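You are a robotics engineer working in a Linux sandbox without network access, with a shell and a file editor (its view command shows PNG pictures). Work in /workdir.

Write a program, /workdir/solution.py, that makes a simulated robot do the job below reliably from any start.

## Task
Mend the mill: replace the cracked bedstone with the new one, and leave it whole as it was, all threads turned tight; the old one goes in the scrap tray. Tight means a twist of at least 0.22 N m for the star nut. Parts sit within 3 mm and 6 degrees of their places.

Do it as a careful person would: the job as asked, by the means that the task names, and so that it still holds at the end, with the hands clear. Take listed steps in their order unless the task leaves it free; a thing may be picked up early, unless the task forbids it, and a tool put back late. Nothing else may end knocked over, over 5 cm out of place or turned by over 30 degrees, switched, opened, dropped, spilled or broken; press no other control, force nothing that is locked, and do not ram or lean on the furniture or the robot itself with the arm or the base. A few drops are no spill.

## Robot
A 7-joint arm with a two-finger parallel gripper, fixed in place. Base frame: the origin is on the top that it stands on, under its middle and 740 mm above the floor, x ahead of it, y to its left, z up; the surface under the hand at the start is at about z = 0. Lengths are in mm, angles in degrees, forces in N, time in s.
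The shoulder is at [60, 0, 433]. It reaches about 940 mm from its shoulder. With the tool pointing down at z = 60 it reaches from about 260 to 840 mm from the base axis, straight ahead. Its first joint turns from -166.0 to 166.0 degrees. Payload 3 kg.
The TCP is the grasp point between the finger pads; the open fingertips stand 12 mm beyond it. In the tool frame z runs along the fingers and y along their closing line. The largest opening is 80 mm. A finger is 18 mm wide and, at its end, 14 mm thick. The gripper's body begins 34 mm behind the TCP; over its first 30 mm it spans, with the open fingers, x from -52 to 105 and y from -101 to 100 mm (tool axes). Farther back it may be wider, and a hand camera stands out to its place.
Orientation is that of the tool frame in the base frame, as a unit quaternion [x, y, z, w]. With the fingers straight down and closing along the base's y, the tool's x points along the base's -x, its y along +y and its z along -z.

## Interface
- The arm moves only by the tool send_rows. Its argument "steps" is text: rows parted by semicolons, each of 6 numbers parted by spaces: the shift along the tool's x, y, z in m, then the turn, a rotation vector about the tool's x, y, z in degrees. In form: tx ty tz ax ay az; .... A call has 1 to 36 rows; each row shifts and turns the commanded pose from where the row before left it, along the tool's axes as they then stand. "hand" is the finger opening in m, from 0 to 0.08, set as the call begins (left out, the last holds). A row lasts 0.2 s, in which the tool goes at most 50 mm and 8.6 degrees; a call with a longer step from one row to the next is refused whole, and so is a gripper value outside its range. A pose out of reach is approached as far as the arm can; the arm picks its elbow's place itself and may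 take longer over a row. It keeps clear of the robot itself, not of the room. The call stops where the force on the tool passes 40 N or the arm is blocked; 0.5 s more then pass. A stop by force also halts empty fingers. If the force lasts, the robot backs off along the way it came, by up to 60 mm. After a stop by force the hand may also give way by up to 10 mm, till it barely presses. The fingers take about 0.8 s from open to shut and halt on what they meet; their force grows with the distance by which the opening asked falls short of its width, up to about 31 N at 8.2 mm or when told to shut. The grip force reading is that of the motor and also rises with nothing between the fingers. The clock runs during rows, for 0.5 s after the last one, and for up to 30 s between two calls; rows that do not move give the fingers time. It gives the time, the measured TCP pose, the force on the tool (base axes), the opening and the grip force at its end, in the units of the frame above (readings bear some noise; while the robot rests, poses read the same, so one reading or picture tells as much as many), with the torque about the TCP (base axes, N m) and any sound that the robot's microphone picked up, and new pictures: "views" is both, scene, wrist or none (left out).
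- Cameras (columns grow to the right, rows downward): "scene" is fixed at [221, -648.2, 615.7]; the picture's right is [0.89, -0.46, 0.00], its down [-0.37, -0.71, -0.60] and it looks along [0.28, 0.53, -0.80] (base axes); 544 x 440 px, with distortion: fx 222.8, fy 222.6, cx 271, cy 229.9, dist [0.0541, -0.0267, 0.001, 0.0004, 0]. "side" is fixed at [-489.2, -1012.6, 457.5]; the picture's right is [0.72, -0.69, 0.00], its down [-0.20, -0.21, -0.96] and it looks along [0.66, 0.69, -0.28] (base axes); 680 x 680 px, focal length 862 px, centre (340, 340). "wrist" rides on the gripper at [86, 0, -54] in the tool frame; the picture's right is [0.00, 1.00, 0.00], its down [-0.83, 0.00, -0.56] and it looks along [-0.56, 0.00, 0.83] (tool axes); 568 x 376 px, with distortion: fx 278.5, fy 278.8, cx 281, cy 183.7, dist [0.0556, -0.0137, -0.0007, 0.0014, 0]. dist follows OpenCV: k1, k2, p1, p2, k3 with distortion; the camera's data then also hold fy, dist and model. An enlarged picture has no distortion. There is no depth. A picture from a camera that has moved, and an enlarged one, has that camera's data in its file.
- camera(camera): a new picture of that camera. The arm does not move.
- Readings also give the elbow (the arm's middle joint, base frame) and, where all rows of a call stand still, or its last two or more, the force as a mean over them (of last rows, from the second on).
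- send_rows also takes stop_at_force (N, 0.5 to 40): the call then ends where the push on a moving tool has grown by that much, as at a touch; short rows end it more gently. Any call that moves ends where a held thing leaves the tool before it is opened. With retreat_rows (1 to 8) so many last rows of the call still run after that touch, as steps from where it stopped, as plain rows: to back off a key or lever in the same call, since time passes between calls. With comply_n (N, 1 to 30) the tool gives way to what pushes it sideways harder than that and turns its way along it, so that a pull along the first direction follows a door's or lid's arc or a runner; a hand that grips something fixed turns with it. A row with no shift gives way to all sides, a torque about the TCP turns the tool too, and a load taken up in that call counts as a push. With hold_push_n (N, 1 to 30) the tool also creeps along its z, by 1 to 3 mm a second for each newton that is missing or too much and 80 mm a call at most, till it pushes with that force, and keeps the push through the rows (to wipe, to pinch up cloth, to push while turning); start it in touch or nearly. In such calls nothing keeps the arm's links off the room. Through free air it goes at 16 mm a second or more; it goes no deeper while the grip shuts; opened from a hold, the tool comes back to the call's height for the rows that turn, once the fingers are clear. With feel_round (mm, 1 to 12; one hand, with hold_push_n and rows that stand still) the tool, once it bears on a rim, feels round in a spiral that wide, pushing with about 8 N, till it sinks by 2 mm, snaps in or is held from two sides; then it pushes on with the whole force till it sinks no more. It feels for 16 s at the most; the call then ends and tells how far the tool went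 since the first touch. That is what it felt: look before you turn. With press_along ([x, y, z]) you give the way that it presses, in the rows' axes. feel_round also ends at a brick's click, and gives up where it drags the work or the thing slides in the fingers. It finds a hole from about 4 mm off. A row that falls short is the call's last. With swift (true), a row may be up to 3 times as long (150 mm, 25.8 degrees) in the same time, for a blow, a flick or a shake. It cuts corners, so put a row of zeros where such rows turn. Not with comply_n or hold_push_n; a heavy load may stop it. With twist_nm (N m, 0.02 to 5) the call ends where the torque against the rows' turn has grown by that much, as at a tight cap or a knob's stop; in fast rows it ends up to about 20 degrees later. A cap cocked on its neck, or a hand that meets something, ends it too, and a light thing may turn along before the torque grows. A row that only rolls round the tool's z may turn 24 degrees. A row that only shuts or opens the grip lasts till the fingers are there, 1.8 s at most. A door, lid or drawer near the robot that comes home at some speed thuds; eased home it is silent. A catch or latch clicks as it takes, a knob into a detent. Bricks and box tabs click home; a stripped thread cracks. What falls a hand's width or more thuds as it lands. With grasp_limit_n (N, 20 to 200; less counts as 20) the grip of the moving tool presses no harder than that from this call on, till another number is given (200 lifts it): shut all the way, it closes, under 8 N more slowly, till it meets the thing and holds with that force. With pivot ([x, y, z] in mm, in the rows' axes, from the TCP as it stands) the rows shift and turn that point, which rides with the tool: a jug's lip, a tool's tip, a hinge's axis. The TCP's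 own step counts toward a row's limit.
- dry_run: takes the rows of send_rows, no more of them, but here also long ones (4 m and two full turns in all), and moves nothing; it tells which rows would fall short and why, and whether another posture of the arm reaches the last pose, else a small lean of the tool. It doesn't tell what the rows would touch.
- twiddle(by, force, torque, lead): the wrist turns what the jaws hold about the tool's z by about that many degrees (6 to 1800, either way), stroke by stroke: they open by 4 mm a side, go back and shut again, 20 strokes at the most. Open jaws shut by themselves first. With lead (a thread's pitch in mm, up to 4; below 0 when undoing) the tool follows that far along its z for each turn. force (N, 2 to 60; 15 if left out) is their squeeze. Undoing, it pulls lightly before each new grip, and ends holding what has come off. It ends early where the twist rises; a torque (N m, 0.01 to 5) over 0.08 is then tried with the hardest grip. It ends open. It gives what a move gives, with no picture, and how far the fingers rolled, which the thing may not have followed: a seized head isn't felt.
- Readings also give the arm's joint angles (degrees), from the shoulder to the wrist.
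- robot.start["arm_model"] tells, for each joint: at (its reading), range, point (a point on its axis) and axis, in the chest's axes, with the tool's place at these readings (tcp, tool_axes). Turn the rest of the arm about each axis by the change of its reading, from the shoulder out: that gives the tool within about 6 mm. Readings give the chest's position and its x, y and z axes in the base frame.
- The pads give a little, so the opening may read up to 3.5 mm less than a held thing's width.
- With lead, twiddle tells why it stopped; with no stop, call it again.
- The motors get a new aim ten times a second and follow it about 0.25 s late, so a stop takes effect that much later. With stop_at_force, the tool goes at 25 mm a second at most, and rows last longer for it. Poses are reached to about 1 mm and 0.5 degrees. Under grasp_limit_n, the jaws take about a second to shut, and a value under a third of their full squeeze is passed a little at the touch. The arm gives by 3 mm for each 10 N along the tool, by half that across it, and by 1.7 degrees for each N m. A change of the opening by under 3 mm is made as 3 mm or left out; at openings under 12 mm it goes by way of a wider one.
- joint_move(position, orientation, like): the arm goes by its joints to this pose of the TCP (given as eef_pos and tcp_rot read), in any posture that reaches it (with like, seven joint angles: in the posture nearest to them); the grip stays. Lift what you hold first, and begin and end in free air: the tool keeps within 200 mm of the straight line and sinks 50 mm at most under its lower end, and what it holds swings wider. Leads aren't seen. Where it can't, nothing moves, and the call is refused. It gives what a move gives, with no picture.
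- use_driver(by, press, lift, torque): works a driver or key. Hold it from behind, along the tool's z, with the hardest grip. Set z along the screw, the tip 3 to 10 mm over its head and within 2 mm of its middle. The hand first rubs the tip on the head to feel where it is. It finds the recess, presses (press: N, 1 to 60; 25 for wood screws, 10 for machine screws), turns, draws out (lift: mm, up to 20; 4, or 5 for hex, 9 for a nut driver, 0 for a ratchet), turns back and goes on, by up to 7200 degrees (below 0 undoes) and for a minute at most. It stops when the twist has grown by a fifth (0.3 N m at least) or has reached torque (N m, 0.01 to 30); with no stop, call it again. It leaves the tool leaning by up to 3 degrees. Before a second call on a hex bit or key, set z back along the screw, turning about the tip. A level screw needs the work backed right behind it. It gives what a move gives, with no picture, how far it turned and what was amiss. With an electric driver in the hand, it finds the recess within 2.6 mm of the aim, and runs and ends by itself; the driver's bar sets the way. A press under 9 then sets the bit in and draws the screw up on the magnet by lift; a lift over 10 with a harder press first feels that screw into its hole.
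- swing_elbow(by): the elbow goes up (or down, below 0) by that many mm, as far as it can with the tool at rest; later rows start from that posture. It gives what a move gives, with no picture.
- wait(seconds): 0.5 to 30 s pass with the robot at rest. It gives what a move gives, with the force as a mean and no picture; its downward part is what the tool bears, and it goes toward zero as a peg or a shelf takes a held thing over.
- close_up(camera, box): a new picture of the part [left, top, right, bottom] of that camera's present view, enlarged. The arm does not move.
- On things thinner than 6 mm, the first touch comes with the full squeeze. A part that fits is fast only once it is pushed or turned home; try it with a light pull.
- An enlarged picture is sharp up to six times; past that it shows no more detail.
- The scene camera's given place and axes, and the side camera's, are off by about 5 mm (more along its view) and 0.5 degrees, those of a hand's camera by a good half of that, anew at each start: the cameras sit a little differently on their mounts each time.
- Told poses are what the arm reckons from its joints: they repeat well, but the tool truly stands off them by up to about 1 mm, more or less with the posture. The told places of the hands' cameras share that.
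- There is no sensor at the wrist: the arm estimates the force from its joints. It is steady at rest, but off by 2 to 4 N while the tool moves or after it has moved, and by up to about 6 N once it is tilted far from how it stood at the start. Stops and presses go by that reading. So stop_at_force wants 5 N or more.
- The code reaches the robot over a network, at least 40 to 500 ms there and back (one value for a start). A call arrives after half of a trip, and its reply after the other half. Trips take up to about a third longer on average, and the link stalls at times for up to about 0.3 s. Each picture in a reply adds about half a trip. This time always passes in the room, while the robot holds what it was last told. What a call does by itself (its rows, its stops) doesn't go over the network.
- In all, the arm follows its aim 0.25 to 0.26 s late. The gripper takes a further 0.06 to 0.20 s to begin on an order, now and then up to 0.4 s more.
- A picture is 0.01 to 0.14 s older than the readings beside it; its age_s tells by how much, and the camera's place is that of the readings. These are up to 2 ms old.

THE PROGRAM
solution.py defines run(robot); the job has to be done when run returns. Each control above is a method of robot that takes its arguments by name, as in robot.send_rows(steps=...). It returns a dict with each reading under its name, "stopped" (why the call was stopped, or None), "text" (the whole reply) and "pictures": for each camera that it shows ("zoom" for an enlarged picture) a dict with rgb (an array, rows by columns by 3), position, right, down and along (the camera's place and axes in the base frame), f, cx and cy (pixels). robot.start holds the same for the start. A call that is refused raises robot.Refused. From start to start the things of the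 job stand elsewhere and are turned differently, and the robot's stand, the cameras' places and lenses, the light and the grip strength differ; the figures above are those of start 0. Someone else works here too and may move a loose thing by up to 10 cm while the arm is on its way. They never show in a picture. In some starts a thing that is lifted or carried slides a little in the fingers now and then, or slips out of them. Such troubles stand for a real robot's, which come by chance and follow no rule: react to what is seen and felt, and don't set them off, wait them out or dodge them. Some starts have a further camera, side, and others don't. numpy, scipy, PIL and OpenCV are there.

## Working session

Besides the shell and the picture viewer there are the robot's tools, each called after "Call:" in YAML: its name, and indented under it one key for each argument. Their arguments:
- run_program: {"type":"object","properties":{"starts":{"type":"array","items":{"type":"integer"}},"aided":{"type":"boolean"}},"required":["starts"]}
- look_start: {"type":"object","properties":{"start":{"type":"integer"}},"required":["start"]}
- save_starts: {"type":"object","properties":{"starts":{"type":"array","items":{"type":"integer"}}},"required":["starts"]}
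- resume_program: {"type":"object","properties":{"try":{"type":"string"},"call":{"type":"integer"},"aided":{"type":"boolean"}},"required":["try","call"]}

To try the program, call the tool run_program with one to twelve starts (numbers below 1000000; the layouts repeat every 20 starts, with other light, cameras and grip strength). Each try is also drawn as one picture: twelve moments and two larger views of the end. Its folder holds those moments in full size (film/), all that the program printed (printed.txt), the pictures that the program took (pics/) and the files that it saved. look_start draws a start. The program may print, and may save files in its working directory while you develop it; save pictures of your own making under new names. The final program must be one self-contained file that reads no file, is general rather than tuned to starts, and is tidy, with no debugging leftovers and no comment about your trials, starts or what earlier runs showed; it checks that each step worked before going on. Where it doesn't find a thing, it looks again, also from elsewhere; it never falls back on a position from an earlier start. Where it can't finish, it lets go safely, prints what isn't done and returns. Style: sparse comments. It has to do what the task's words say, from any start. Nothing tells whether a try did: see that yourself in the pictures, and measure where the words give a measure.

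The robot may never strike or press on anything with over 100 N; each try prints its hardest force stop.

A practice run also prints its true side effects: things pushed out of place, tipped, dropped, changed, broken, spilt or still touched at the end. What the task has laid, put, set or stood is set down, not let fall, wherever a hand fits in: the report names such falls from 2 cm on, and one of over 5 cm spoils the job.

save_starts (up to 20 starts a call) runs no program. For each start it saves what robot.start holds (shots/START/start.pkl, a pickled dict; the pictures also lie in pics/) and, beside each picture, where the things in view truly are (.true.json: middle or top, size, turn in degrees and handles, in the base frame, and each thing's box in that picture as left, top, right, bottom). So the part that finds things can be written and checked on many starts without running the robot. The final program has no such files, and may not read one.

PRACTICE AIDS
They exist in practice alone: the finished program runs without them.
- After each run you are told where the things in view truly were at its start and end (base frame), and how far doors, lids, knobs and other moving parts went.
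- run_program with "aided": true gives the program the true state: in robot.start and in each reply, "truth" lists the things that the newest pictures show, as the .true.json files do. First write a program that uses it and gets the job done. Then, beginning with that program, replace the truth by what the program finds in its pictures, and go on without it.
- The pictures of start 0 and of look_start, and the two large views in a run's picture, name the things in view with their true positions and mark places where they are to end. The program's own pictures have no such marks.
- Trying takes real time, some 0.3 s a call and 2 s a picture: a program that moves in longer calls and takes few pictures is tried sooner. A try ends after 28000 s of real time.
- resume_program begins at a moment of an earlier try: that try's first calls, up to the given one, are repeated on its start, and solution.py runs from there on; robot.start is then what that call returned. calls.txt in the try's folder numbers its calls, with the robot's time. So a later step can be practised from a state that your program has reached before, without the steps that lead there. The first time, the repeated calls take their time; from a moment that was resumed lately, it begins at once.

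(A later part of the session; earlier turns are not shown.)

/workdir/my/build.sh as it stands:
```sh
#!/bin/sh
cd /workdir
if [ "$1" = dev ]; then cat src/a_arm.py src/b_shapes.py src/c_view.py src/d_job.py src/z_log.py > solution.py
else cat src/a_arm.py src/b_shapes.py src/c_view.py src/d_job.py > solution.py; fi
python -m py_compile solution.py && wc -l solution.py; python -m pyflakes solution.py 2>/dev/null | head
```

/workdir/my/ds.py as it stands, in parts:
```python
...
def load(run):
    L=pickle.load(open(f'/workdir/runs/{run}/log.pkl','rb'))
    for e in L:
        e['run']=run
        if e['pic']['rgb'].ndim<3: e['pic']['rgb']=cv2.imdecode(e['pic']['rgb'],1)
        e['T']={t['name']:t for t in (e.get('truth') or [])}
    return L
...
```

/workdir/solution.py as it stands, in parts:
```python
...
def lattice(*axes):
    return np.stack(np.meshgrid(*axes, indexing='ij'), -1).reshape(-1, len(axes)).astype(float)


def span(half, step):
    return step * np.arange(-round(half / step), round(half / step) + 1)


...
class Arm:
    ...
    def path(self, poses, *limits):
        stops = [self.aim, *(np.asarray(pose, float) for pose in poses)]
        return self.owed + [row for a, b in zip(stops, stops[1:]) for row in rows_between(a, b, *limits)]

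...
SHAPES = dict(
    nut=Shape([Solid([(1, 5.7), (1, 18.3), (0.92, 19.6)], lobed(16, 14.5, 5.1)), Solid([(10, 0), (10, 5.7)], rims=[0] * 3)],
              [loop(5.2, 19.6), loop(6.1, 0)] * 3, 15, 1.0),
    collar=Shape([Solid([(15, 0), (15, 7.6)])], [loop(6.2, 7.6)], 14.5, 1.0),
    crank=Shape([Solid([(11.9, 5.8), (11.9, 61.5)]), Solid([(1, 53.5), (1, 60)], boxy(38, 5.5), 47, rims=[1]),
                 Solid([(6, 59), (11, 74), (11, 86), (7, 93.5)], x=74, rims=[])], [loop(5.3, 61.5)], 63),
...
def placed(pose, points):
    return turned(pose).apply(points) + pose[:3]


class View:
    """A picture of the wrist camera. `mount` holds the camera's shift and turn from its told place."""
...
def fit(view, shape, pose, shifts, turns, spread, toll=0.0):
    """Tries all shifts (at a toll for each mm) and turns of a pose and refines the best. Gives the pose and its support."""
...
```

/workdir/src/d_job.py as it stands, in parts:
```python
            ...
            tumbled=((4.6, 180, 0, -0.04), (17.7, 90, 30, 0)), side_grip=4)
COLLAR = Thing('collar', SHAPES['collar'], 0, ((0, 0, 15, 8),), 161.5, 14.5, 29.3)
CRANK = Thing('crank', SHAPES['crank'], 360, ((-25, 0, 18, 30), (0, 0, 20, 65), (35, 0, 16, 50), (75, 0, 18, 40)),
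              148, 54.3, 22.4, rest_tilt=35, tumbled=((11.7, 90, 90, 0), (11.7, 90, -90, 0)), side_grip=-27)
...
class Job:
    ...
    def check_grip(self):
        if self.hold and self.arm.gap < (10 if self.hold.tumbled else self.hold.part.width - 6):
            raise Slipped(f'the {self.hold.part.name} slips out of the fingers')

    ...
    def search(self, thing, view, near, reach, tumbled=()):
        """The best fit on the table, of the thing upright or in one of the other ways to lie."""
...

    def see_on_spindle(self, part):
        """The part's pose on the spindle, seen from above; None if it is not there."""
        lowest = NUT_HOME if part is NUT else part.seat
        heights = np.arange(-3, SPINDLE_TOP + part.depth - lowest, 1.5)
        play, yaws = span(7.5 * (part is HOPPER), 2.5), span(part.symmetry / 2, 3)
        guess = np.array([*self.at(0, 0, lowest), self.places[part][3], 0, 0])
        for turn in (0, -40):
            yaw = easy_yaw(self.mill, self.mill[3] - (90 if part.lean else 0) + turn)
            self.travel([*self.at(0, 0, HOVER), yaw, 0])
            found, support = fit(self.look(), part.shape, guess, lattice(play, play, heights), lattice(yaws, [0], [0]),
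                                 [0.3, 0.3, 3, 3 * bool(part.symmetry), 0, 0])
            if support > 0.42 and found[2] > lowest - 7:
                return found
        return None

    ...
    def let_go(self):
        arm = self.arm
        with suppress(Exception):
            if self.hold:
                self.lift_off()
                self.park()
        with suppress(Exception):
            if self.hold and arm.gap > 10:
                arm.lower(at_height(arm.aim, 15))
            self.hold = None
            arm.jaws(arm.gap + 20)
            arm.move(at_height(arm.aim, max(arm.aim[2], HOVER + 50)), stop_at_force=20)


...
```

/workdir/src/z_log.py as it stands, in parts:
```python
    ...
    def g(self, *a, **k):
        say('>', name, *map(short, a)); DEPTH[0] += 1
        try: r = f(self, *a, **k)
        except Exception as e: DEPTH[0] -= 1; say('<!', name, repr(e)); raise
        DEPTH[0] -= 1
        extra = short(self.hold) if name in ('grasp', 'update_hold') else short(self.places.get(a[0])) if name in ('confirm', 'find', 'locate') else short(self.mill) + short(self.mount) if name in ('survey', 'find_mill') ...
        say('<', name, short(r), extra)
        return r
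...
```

```bash
cd /workdir; python3 - <<'EOF'
import pickle,cv2,numpy as np
L=pickle.load(open('runs/057_start413/log.pkl','rb'))
ims=[]
for i in (14,15,21,71,72,73):
    im=cv2.imdecode(L[i]['pic']['rgb'],1)[:,:,::-1].copy()
    cv2.putText(im,str(i),(5,20),0,.7,(255,255,255),2); ims.append(im)
cv2.imwrite('my/v413b.png',np.vstack([np.hstack(ims[i:i+2]) for i in (0,2,4)]))
EOF
cat src/b_shapes.py | sed -n 1,101p; sed -n 1,137p src/c_view.py; sed -n 163,199p src/c_view.py
```

```text
ANGLES = np.linspace(-np.pi, np.pi, 361)


def boxy(half_x, half_y):
    return ((np.cos(ANGLES) / half_x) ** 40 + (np.sin(ANGLES) / half_y) ** 40) ** (-1 / 40)


def lobed(core, reach, lobe):
    off = np.radians(wrap(np.degrees(ANGLES), 60))
    across = lobe ** 2 - (reach * np.sin(off)) ** 2
    return np.maximum(core, np.where(across > 0, reach * np.cos(off) + np.sqrt(np.abs(across)), 0))


def resample(line, spacing, groove=False):
    """Evenly spaced points on a polyline, the direction at each, and whether it is a dark line or an edge."""
    line = np.asarray(line, float)
    run = np.r_[0, np.cumsum(np.linalg.norm(np.diff(line, axis=0), axis=1))]
    count = max(int(run[-1] / spacing), 1)
    at = (np.arange(count) + 0.5) * run[-1] / count
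    a, b = (np.stack([np.interp(at + s, run, c) for c in line.T], 1) for s in (-0.1, 0.1))
    return (a + b) / 2, (b - a) / np.linalg.norm(b - a, axis=1, keepdims=True), np.full(count, groove)


def loop(radius, z, x=0.0):
    return np.stack([x + radius * np.cos(ANGLES), radius * np.sin(ANGLES), np.full_like(ANGLES, z)], 1)


class Solid:
    """An outline (radius by angle) swept along z and scaled by a profile of (scale, z)."""

    def __init__(self, profile, outline=1.0, x=0.0, rims=None):
        self.scales, self.heights = np.array(profile, float).T
        self.outline = outline * np.ones_like(ANGLES)
        self.x = x
        self.loops = [loop(s * self.outline, z, x) for s, z in profile]
        self.rims = self.loops if rims is None else [self.loops[k] for k in rims]

    def flanks(self, eye):
        lines = []
        for low, high in zip(self.loops, self.loops[1:]):
            facing = (np.cross(np.diff(low, axis=0), (high - low)[1:]) * (eye - low[1:])).sum(1) > 0
            if high[0, 2] - low[0, 2] > 3:
                lines += [(low[k], high[k]) for k in np.flatnonzero(facing != np.roll(facing, 1))]
        return lines

    def contains(self, points):
        x, y, z = points[..., 0] - self.x, points[..., 1], points[..., 2]
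        limit = np.interp(z, self.heights, self.scales) * np.interp(np.arctan2(y, x), ANGLES, self.outline)
        return (np.hypot(x, y) < limit - 0.4) & (z > self.heights[0] + 0.3) & (z < self.heights[-1] - 0.3)


class Shape:
    """Solids and lines marked on them; the origin lies `origin` above their z = 0."""

    def __init__(self, solids, marks=(), origin=0.0, spacing=1.5, blockers=(), grooves=()):
        self.solids, self.blockers = solids, [*solids, *blockers]
        self.origin, self.spacing = origin * UP, spacing
        rings = [ring for s in solids for low, high in zip(s.loops, s.loops[1:]) for ring in np.linspace(low, high, 8)]
        self.hull = np.concatenate(rings) - self.origin
        self.size = np.ptp(self.hull[:, :2], axis=0).max()
        self.fixed = [resample(line, spacing) for line in [rim for s in solids for rim in s.rims] + list(marks)]
        self.fine = [resample(line, spacing, True) for line in grooves]

    def edges(self, eye, focal):
        eye = eye + self.origin
        lines = self.fixed + [resample(line, self.spacing) for s in self.solids for line in s.flanks(eye)]
        lines += self.fine if np.linalg.norm(eye) < 0.93 * focal else []
        points, tangents, grooves = (np.concatenate(column) for column in zip(*lines))
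        rays = (eye - points) / np.linalg.norm(eye - points, axis=1, keepdims=True)
        probes = points[:, None] + rays[:, None] * np.geomspace(1.5, 150, 30)[:, None]
        seen = ~np.any([s.contains(probes).any(1) for s in self.blockers], 0)
        return points[seen] - self.origin, tangents[seen], grooves[seen]


def bedstone_marks():
    corners = [(6.3, 6.3), (-6.3, 6.3), (-6.3, -6.3), (6.3, -6.3)]
    sides = [((*a, z), (*b, z)) for a, b in zip(corners, np.roll(corners, 1, 0)) for z in (0, 18)]
    grooves = [((*(11 * heading(a - 5.5)), 18), (*(27 * heading(a - 27.4)), 18)) for a in np.arange(16) * 22.5]
    return sides, grooves


HOPPER_PROFILE = [(40, 0), (40, 43.5), (27, 55.5), (27, 83.7)]
SLOT = [[(x, -27, 17.3), (x, 27, 17.3)] for x in (-5.5, 5.5)]
SQUARE_HOLE, GROOVES = bedstone_marks()
SHAPES = dict(
    nut=Shape([Solid([(1, 5.7), (1, 18.3), (0.92, 19.6)], lobed(16, 14.5, 5.1)), Solid([(10, 0), (10, 5.7)], rims=[0] * 3)],
              [loop(5.2, 19.6), loop(6.1, 0)] * 3, 15, 1.0),
    collar=Shape([Solid([(15, 0), (15, 7.6)])], [loop(6.2, 7.6)], 14.5, 1.0),
    crank=Shape([Solid([(11.9, 5.8), (11.9, 61.5)]), Solid([(1, 53.5), (1, 60)], boxy(38, 5.5), 47, rims=[1]),
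                 Solid([(6, 59), (11, 74), (11, 86), (7, 93.5)], x=74, rims=[])], [loop(5.3, 61.5)], 63),
    hopper=Shape([Solid(HOPPER_PROFILE)], [loop(21.9, 83.7)], 86, 2.5),
    runner=Shape([Solid([(28.2, 0), (28.2, 17.3)])], SLOT + [loop(5.3, 11.5), loop(5.3, 0)] * 3, 20),
    stone=Shape([Solid([(28.2, 0), (28.2, 17.3)])], SQUARE_HOLE * 3, 20, grooves=GROOVES),
    old=Shape([Solid([(28, 0), (28, 18)])], SQUARE_HOLE, 20),
    tray=Shape([Solid([(0.98, 1), (1, 25.5)], boxy(60, 60))], [], 0, 4),
    mill=Shape([Solid([(1, 1), (1, 48)], boxy(59.5, 59.5)), Solid([(r, z + 50) for r, z in HOPPER_PROFILE])],
               [loop(21.9, 133.7)], 0, 3,
               [Solid([(11.5, 90), (11.5, 146), (19, 147), (19, 174)]), Solid([(1, 132), (1, 146)], boxy(38, 7), 47),
                Solid([(12, 143), (12, 179)], x=74)]))


CAMERA_ON_TOOL = [86.2, 0.0, -54.1]


# A part's pose is [x, y, z, yaw, tilt, twist]: turns about z, the new y and its own axis.
def turned(pose):
    return tipped(pose[3], pose[4]) * spin(pose[5])


def placed(pose, points):
    return turned(pose).apply(points) + pose[:3]


class View:
    """A picture of the wrist camera. `mount` holds the camera's shift and turn from its told place."""

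    def __init__(self, picture, arm_position, arm_rotation, gap, mount):
        self.told = arm_position + arm_rotation.apply(CAMERA_ON_TOOL)
        self.told_axes = np.array([picture[k] for k in ('right', 'down', 'along')], float)
        self.focal = np.array([picture['f'], picture.get('fy', picture['f'])])
        self.middle = np.array([picture['cx'], picture['cy']])
        self.distortion = picture.get('dist', [0.0] * 5)
        self.mount = mount
        rgb = np.asarray(picture['rgb'], np.float32)
        self.clear = np.zeros(rgb.shape[:2], np.float32)
        self.clear[3:-3, 3:-3] = 1
        for side in (-1, 1):
            for block in (((0, 13), (15, 13), (0, -9), (15, -9)), ((7, -9), (16, -9), (19, -25), (32, -25))):
                corners = [(x, side * (gap / 2 + out), z) for x in (-10, 10) for out, z in block]
                pixels = self.project(arm_rotation.apply(corners) + arm_position)
                cv2.fillConvexPoly(self.clear, cv2.convexHull(pixels.astype(np.int32)), 0)
        self.smooth = cv2.GaussianBlur(rgb, (0, 0), 0.7)
        self.log = np.log(cv2.GaussianBlur(rgb, (0, 0), 1.2) + 8)
        dx, dy = (cv2.Sobel(self.log, -1, *order, scale=1 / 8) for order in ((1, 0), (0, 1)))
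        tensor = np.stack([dx * dx - dy * dy, 2 * dx * dy, dx * dx + dy * dy], -1).sum(2)
        floor = max(6 * float(np.median(tensor[..., 2])), 4e-4)
        tensor = cv2.GaussianBlur(tensor, (0, 0), 0.8)
        self.grain = tensor[..., :2] / (tensor[..., 2:] + floor) * self.clear[..., None]
        warmth = self.log[..., 0] - self.log[..., 2]
        self.foreign = np.clip((warmth - np.percentile(warmth[self.clear > 0], 20) - 0.1) / 0.15, 0, 1).astype(np.float32)

    def without(self, discs):
        """A copy that ignores what upright discs (x, y, radius, height) cover."""
        view = copy(self)
        view.clear = self.clear.copy()
        for x, y, radius, height in discs:
            pixels = self.project(np.r_[loop(radius + 3, 0), loop(radius + 3, height)] + [x, y, 0])
            cv2.fillConvexPoly(view.clear, cv2.convexHull(np.int32(pixels)), 0)
        view.grain = self.grain * view.clear[..., None]
        return view

    def camera(self, mount=None):
        mount = self.mount if mount is None else mount
        return self.told + mount[:3] @ self.told_axes, Rotation.from_rotvec(mount[3:], degrees=True).as_matrix() @ self.told_axes

    def scale(self, place):
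        return self.focal[0] / np.linalg.norm(self.told - place[:3])

    def project(self, points, mount=None):
        eye, axes = self.camera(mount)
        local = (points - eye) @ axes.T
        x, y = np.moveaxis(np.clip(local[..., :2] / np.maximum(local[..., 2:], 1), -1.4, 1.4), -1, 0)
        k1, k2, p1, p2, k3 = self.distortion
        r = x * x + y * y
        radial = 1 + r * (k1 + r * (k2 + r * k3))
        bent = [x * radial + 2 * p1 * x * y + p2 * (r + 2 * x * x), y * radial + p1 * (r + 2 * y * y) + 2 * p2 * x * y]
        return np.stack(bent, -1) * self.focal + self.middle

    def sample(self, image, pixels):
        flat = pixels.reshape(-1, 2).astype(np.float32)
        padded = np.resize(flat, (len(flat) // 1024 + 1, 1024, 2))
        values = cv2.remap(image, padded, None, cv2.INTER_LINEAR)
        return values.reshape(-1, *image.shape[2:])[:len(flat)].reshape(*pixels.shape[:-1], *image.shape[2:])

    def outline(self, shape, pose, mount=None):
        """The shape's edges that face the camera: local points, their pixels and unit normals."""
        points, tangents, grooves = shape.edges(turned(pose).inv().apply(self.camera(mount)[0] - pose[:3]), self.focal[0])
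        pixels = self.project(placed(pose, points), mount)
        along = self.project(placed(pose, points + 0.2 * tangents), mount) - pixels
        along /= np.linalg.norm(along, axis=1, keepdims=True) + 1e-9
        return points, pixels, along[:, ::-1] * [1, -1], grooves

    def support(self, shape, pose, shifts=np.zeros((1, 3))):
        """How well the picture's edges follow the shape's, for each shift of the pose (1 at best)."""
        points, _, normals, _ = self.outline(shape, pose)
        pixels = self.project(placed(pose, points) + shifts[:, None])
        double = np.stack([normals[:, 0] ** 2 - normals[:, 1] ** 2, 2 * normals[:, 0] * normals[:, 1]], 1)
        shown = np.maximum(self.sample(self.clear, pixels).sum(1), 0.55 * len(points))
        return (self.sample(self.grain, pixels) * double).sum((1, 2)) / shown

    def figure(self, shape):
        """What stands out from the ground. For small parts the red tray is ground, too; the nut is also told by its darkness."""
        red = cv2.dilate(np.uint8(self.log[..., 0] - self.log[..., 1] > 0.6), np.ones((7, 7))) * (shape.size < 90)
        light = self.log.max(2)
        dark = np.clip((np.median(light[self.foreign < 0.5]) - light - 0.65) / 0.2, 0, 1) * (shape is SHAPES['nut'])
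        return np.maximum(self.foreign * (1 - red), dark).astype(np.float32)

    def contrast(self, figure, shape, pose, shifts):
        """A coarse match, for each shift: how much of the shape's outline has ground outside it and not inside."""
        points, pixels, normals, _ = self.outline(shape, pose)
        normals *= np.sign(((pixels - pixels.mean(0)) * normals).sum(1, keepdims=True))
        some = slice(None, None, len(points) // 80 + 1)
        pixels = self.project(placed(pose, points[some]) + shifts[:, None])
        aside = max(4, 2 * self.scale(pose)) * normals[some]
        inner, outer = (self.sample(figure, pixels + side * aside) for side in (-1, 1))
        return (inner * (1.3 - outer) * self.sample(self.clear, pixels)).mean(1)

    def cover(self, figure, shape, pose):
        """How well the shape's silhouette covers something that has ground all round it (1 at best)."""
        outside = np.ones(self.clear.shape, np.uint8)
        for solid in shape.solids:
            loops = [self.project(placed(pose, line - shape.origin)) for line in solid.loops]
            for low, high in zip(loops, loops[1:]):
                cv2.fillConvexPoly(outside, cv2.convexHull(np.int32(np.r_[low, high] + 0.5)), 0)
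        away, figure = cv2.distanceTransform(outside, cv2.DIST_L2, 5), figure * self.clear
        ring = (away > 1.5) & (away < 2.5 + 5 * self.scale(pose))
        return figure[away == 0].sum() / max((away == 0).sum(), 1) - figure[ring].sum() / max(self.clear[ring].sum(), 1)

    def nearest_edges(self, pixels, normals, grooves, reach):
        steps = np.arange(-reach - 1, reach + 1.01, 0.5)
        line = pixels[:, None] + steps[:, None] * normals[:, None]
        colours = self.sample(self.smooth, line)
        change = np.linalg.norm(colours[:, 2:] - colours[:, :-2], axis=2)
        grey = colours[:, 1:-1].sum(2)
        change = np.where(grooves[:, None], grey.max(1, keepdims=True) - grey, change)
        inner, offsets = change[:, 1:-1], steps[2:-2]
        peaks = (inner >= change[:, :-2]) & (inner > change[:, 2:])
        best = np.argmax(peaks * np.sqrt(inner) * np.exp(-(offsets / reach) ** 2), 1)
        rows = np.arange(len(pixels))
        before, peak, after = (change[rows, best + k] for k in range(3))
        offset = offsets[best] + np.clip(0.25 * (after - before) / (2 * peak - before - after + 1e-6), -0.25, 0.25)
        hits = pixels + offset[:, None] * normals
        double = np.stack([normals[:, 0] ** 2 - normals[:, 1] ** 2, 2 * normals[:, 0] * normals[:, 1]], 1)
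        return hits, peaks[rows, best] * np.clip((self.sample(self.grain, hits) * double).sum(1), 0, 1)




def fit(view, shape, pose, shifts, turns, spread, toll=0.0):
    """Tries all shifts (at a toll for each mm) and turns of a pose and refines the best. Gives the pose and its support."""
    trials = []
    for turn in turns:
        trial = pose + np.r_[0, 0, 0, turn]
        scores = view.support(shape, trial, shifts) - toll * np.linalg.norm(shifts, axis=1)
        trials.append((scores.max(), trial + np.r_[shifts[scores.argmax()], 0, 0, 0]))
    pose = refine([view], shape, max(trials, key=lambda t: t[0])[1], spread)[0]
    return pose, view.support(shape, pose)[0]


def search(view, shape, pose, reach, symmetry, taken=()):
    """The best fit of a shape that rests on the table within reach of a pose, away from the taken discs, and its score."""
    step = max(4.6 / view.scale(pose), 3)
    shifts = lattice(span(reach, step), span(reach, step), [0])
    places = pose[:3] + shifts
    likely = view.sample(view.clear, view.project(places * [1, 1, 0.5])) > 0
    for x, y, radius, _ in taken:
        likely &= np.hypot(places[:, 0] - x, places[:, 1] - y) > radius
    shifts = shifts[likely]
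    if not len(shifts):
        return pose, 0.0
    yaws, figure = np.arange(0, symmetry or 1, 10.0), view.figure(shape)
    scores = np.array([view.contrast(figure, shape, pose + [0, 0, 0, yaw, 0, 0], shifts) for yaw in yaws])
    fits = []
    for _ in range(6):
        turn, best = np.unravel_index(scores.argmax(), scores.shape)
        alike = np.abs(wrap(yaws - yaws[turn], symmetry or 360)) <= 45
        scores[np.ix_(alike, np.linalg.norm(shifts - shifts[best], axis=1) < shape.size / 2)] = -1
        near = span(1.4 * step, step / 3)
        turns = lattice(span(min(symmetry / 2, 45), 4) if symmetry else [0], [0], [0])
        found, support = fit(view, shape, pose + [*shifts[best], yaws[turn], 0, 0], lattice(near, near, [0]), turns,
                             [3, 3, 0, 3 * bool(symmetry), 0, 0])
        fits.append((found, support if shape is SHAPES['mill'] else (support + view.cover(figure, shape, found)) / 2))
    return max(fits, key=lambda found: found[1])
```

View /workdir/my/v413b.png

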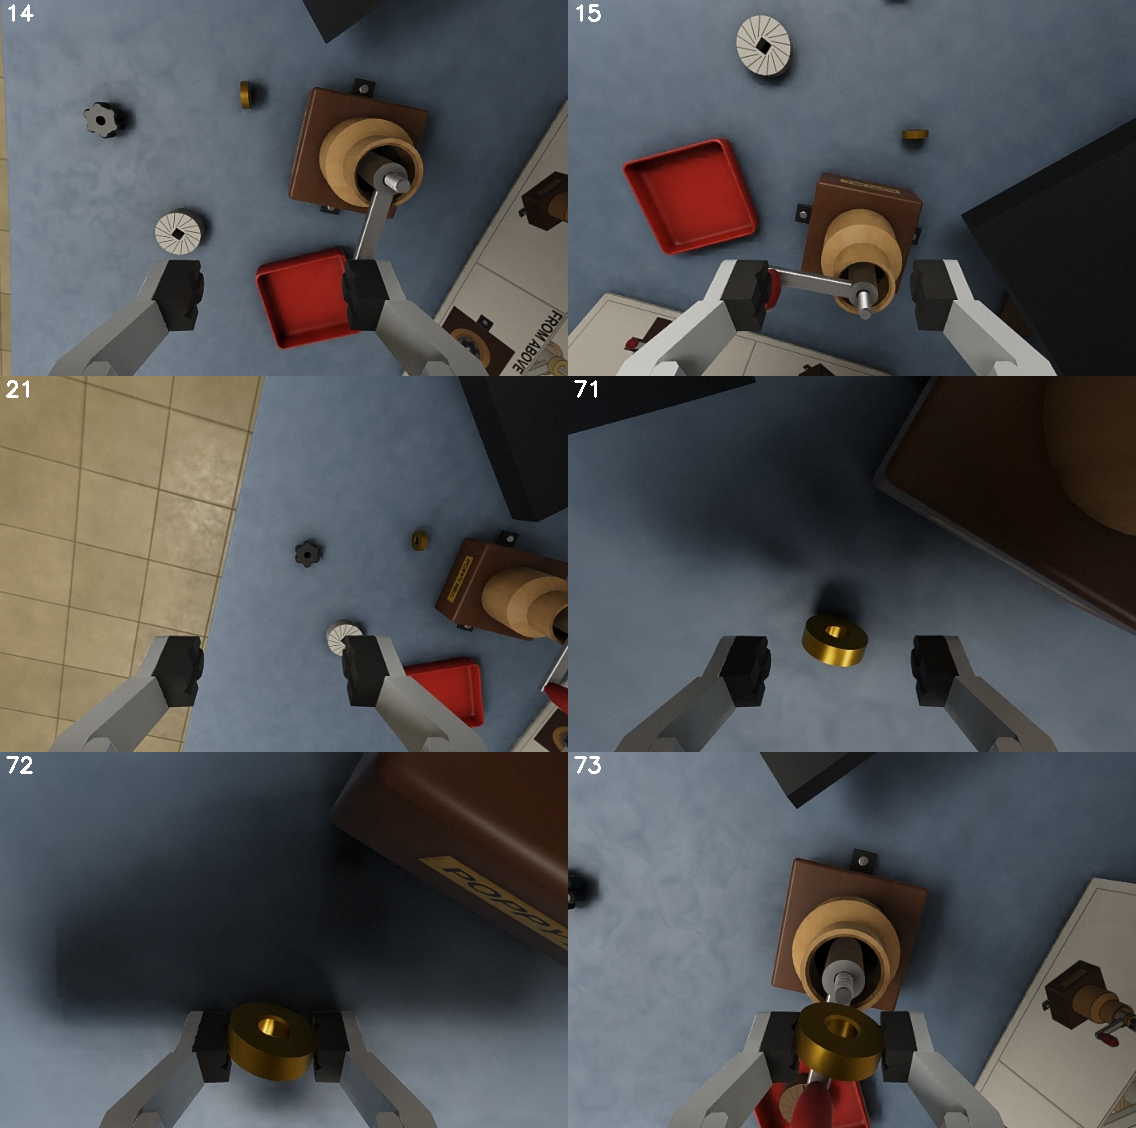

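```bash
cd /workdir; python3 - <<'EOF'
def edit(p, *pairs):
    s=open(p).read()
    for a,b in pairs:
        assert s.count(a)==1,a
        s=s.replace(a,b)
    open(p,'w').write(s)
edit('src/d_job.py',
("161.5, 14.5, 29.3)","161.5, 14.5, 29.3, tumbled=((15, 90, 0, 0),), side_grip=-3)"),
("(10 if self.hold.tumbled else","(3 if self.hold.tumbled else"),
("if self.hold and arm.gap > 10:","if self.hold and arm.gap > 3:"))
EOF
my/build.sh >/dev/null; cat > my/t40.py <<'EOF'
import sys,pickle,glob,cv2,numpy as np
sys.path.insert(0,'/workdir')
from solution import *
def view(it):
    p=dict(it['pic']); p['rgb']=cv2.imdecode(p['rgb'],1)
    return View(p,np.array(it['eef']),Rotation.from_quat(it['rot']),it['gap'],it['mount'])
if __name__=='__main__':
  for run in sys.argv[1:]:
    L=pickle.load(open(run+'/log.pkl','rb')); n=0
    for i,it in enumerate(L):
        f=[f for f in it['fits'] if f[0]=='collar' and abs(f[1][2]-14.5)<.01 and f[2]>0.45]
        if not f or it['tag'] not in ('look_down_on','approach','set_down'): continue
        n+=1
        if n>(9 if '057_start413' in run else 2): break
        v=view(it); g=f[0][1]; out=[]
        for h,tilt,sym in ((14.5,0,0),(15,90,360)):
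            out.append(search(v,SHAPES['collar'],np.array([*g[:2],h,0,tilt,0.]),25,sym))
        print(run[-12:],i,it['tag'],'flat %.2f'%out[0][1],'edge %.2f'%out[1][1],np.round(placed(out[1][0],[0,0,-10.7])[:2]),round(out[1][0][3]%180))
EOF
python3 my/t40.py runs/057_start413 runs/057_start533 runs/057_start420 runs/044_start31[4-7] runs/044_start335 runs/043_start311
python3 - <<'EOF'
import sys; sys.path.insert(0,'/workdir/my')
from t40 import *
L=pickle.load(open('/workdir/runs/057_start420/log.pkl','rb'))
for i,it in enumerate(L):
    if it['tag']=='see_on_spindle' and (it['clock']>440 or i<12):
        p,s=fit(view(it),CRANK.shape,np.array([158,-350.7,148,-89.8,0,0]),lattice(span(2,1),span(2,1),span(3,1.5)),lattice(span(8,1),[0],[0]),[.3,.3,3,3,0,0])
        print(i,it['clock'],[f[0] for f in it['fits']],np.round(p[:4],1),round(s,2))
EOF
```

```text
057_start413 14 look_down_on flat 0.54 edge 0.72 [236. 206.] 150
057_start413 15 look_down_on flat 0.54 edge 0.77 [235. 206.] 150
057_start413 16 look_down_on flat 0.62 edge 0.75 [235. 205.] 149
057_start413 17 look_down_on flat 0.58 edge 0.72 [235. 206.] 148
057_start413 21 look_down_on flat 0.73 edge 0.84 [235. 206.] 148
057_start413 53 approach flat 0.60 edge 0.88 [235. 206.] 149
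057_start413 54 look_down_on flat 0.54 edge 0.71 [235. 206.] 149
057_start413 55 look_down_on flat 0.61 edge 0.73 [235. 206.] 149
057_start413 56 look_down_on flat 0.61 edge 0.75 [236. 206.] 149
057_start533 15 set_down flat 0.94 edge 0.63 [360. 211.] 77
057_start533 45 approach flat 0.93 edge 0.76 [360. 219.] 74
057_start420 15 set_down flat 0.94 edge 0.63 [ -30. -549.] 100
057_start420 45 approach flat 0.94 edge 0.76 [ -30. -540.] 100
044_start314 14 look_down_on flat 0.93 edge 0.41 [ 452. -179.] 48
044_start314 48 approach flat 0.88 edge 0.71 [ 455. -164.] 159
044_start315 14 set_down flat 0.92 edge 0.59 [708. -28.] 131
044_start315 44 approach flat 0.93 edge 0.76 [702. -21.] 150
044_start316 14 set_down flat 0.87 edge 0.55 [ 463. -508.] 74
044_start316 44 approach flat 0.84 edge 0.70 [ 465. -499.] 106
044_start317 15 set_down flat 0.95 edge 0.59 [ 483. -379.] 88
044_start317 45 approach flat 0.93 edge 0.73 [ 483. -369.] 119
044_start335 14 set_down flat 0.93 edge 0.59 [710. -29.] 122
044_start335 44 approach flat 0.92 edge 0.74 [705. -22.] 161
043_start311 14 set_down flat 0.91 edge 0.58 [607.  19.] 131
043_start311 44 approach flat 0.92 edge 0.74 [600.  27.] 148
10 54.8 ['nut'] [ 158.3 -352.7  145.6  -90.3] 0.39
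40 456.6 ['hopper'] [ 159.1 -352.5  149.2  -95.6] -0.07
44 496.4 ['crank'] [ 156.8 -351.9  146.2  -90.5] 0.62
48 532.0 ['collar'] [ 157.5 -352.4  147.8  -86.2] 0.52
56 600.7 ['nut'] [ 157.  -352.9  145.9  -85.5] 0.36
57 602.6 ['nut'] [ 157.  -352.9  145.9  -85.5] 0.36
58 719.9 ['nut'] [ 158.7 -352.3  144.2  -85.9] 0.37
59 721.7 ['nut'] [ 157.6 -352.5  143.7  -84.9] 0.36
```

```bash
cd /workdir; ls; ls runs | tail -8; cat my/build.sh; cat my/exp6.py; wc -l src/*.py solution.py
```

```text
__pycache__
my
pics
runs
shots
solution.py
src
start0
057_start413
057_start420
057_start440
057_start453
057_start474
057_start493
057_start513
057_start533
#!/bin/sh
cd /workdir
if [ "$1" = dev ]; then cat src/a_arm.py src/b_shapes.py src/c_view.py src/d_job.py src/z_log.py > solution.py
else cat src/a_arm.py src/b_shapes.py src/c_view.py src/d_job.py > solution.py; fi
python -m py_compile solution.py && wc -l solution.py; python -m pyflakes solution.py 2>/dev/null | head

def run(robot):
    clock = robot.start['clock']
    name, index, last = ('042_start252', 10, 10) if clock < 475 else ('042_start257', 8, 8) if clock < 600 else ('042_start254', 10, 10)
    job = restore(robot, name, index); job.arm.resync()
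    try:
        if name.endswith('254'):
            job.places[CRANK] = np.array([603.7, 109.2, 11.7, -128.7, 90, -90])
        for _, *step in job.steps()[index:last + 1]:
            job.persist(*step)
        print('step done')
    except Exception as e: traceback.print_exc(file=TRACE); print('FAILED', e)
    finally:
        pickle.dump(ITEMS, open('log.pkl', 'wb'))
   245 src/a_arm.py
   101 src/b_shapes.py
   199 src/c_view.py
   848 src/d_job.py
   380 src/m1.py
    99 src/z_log.py
  1393 solution.py
  3265 total
```

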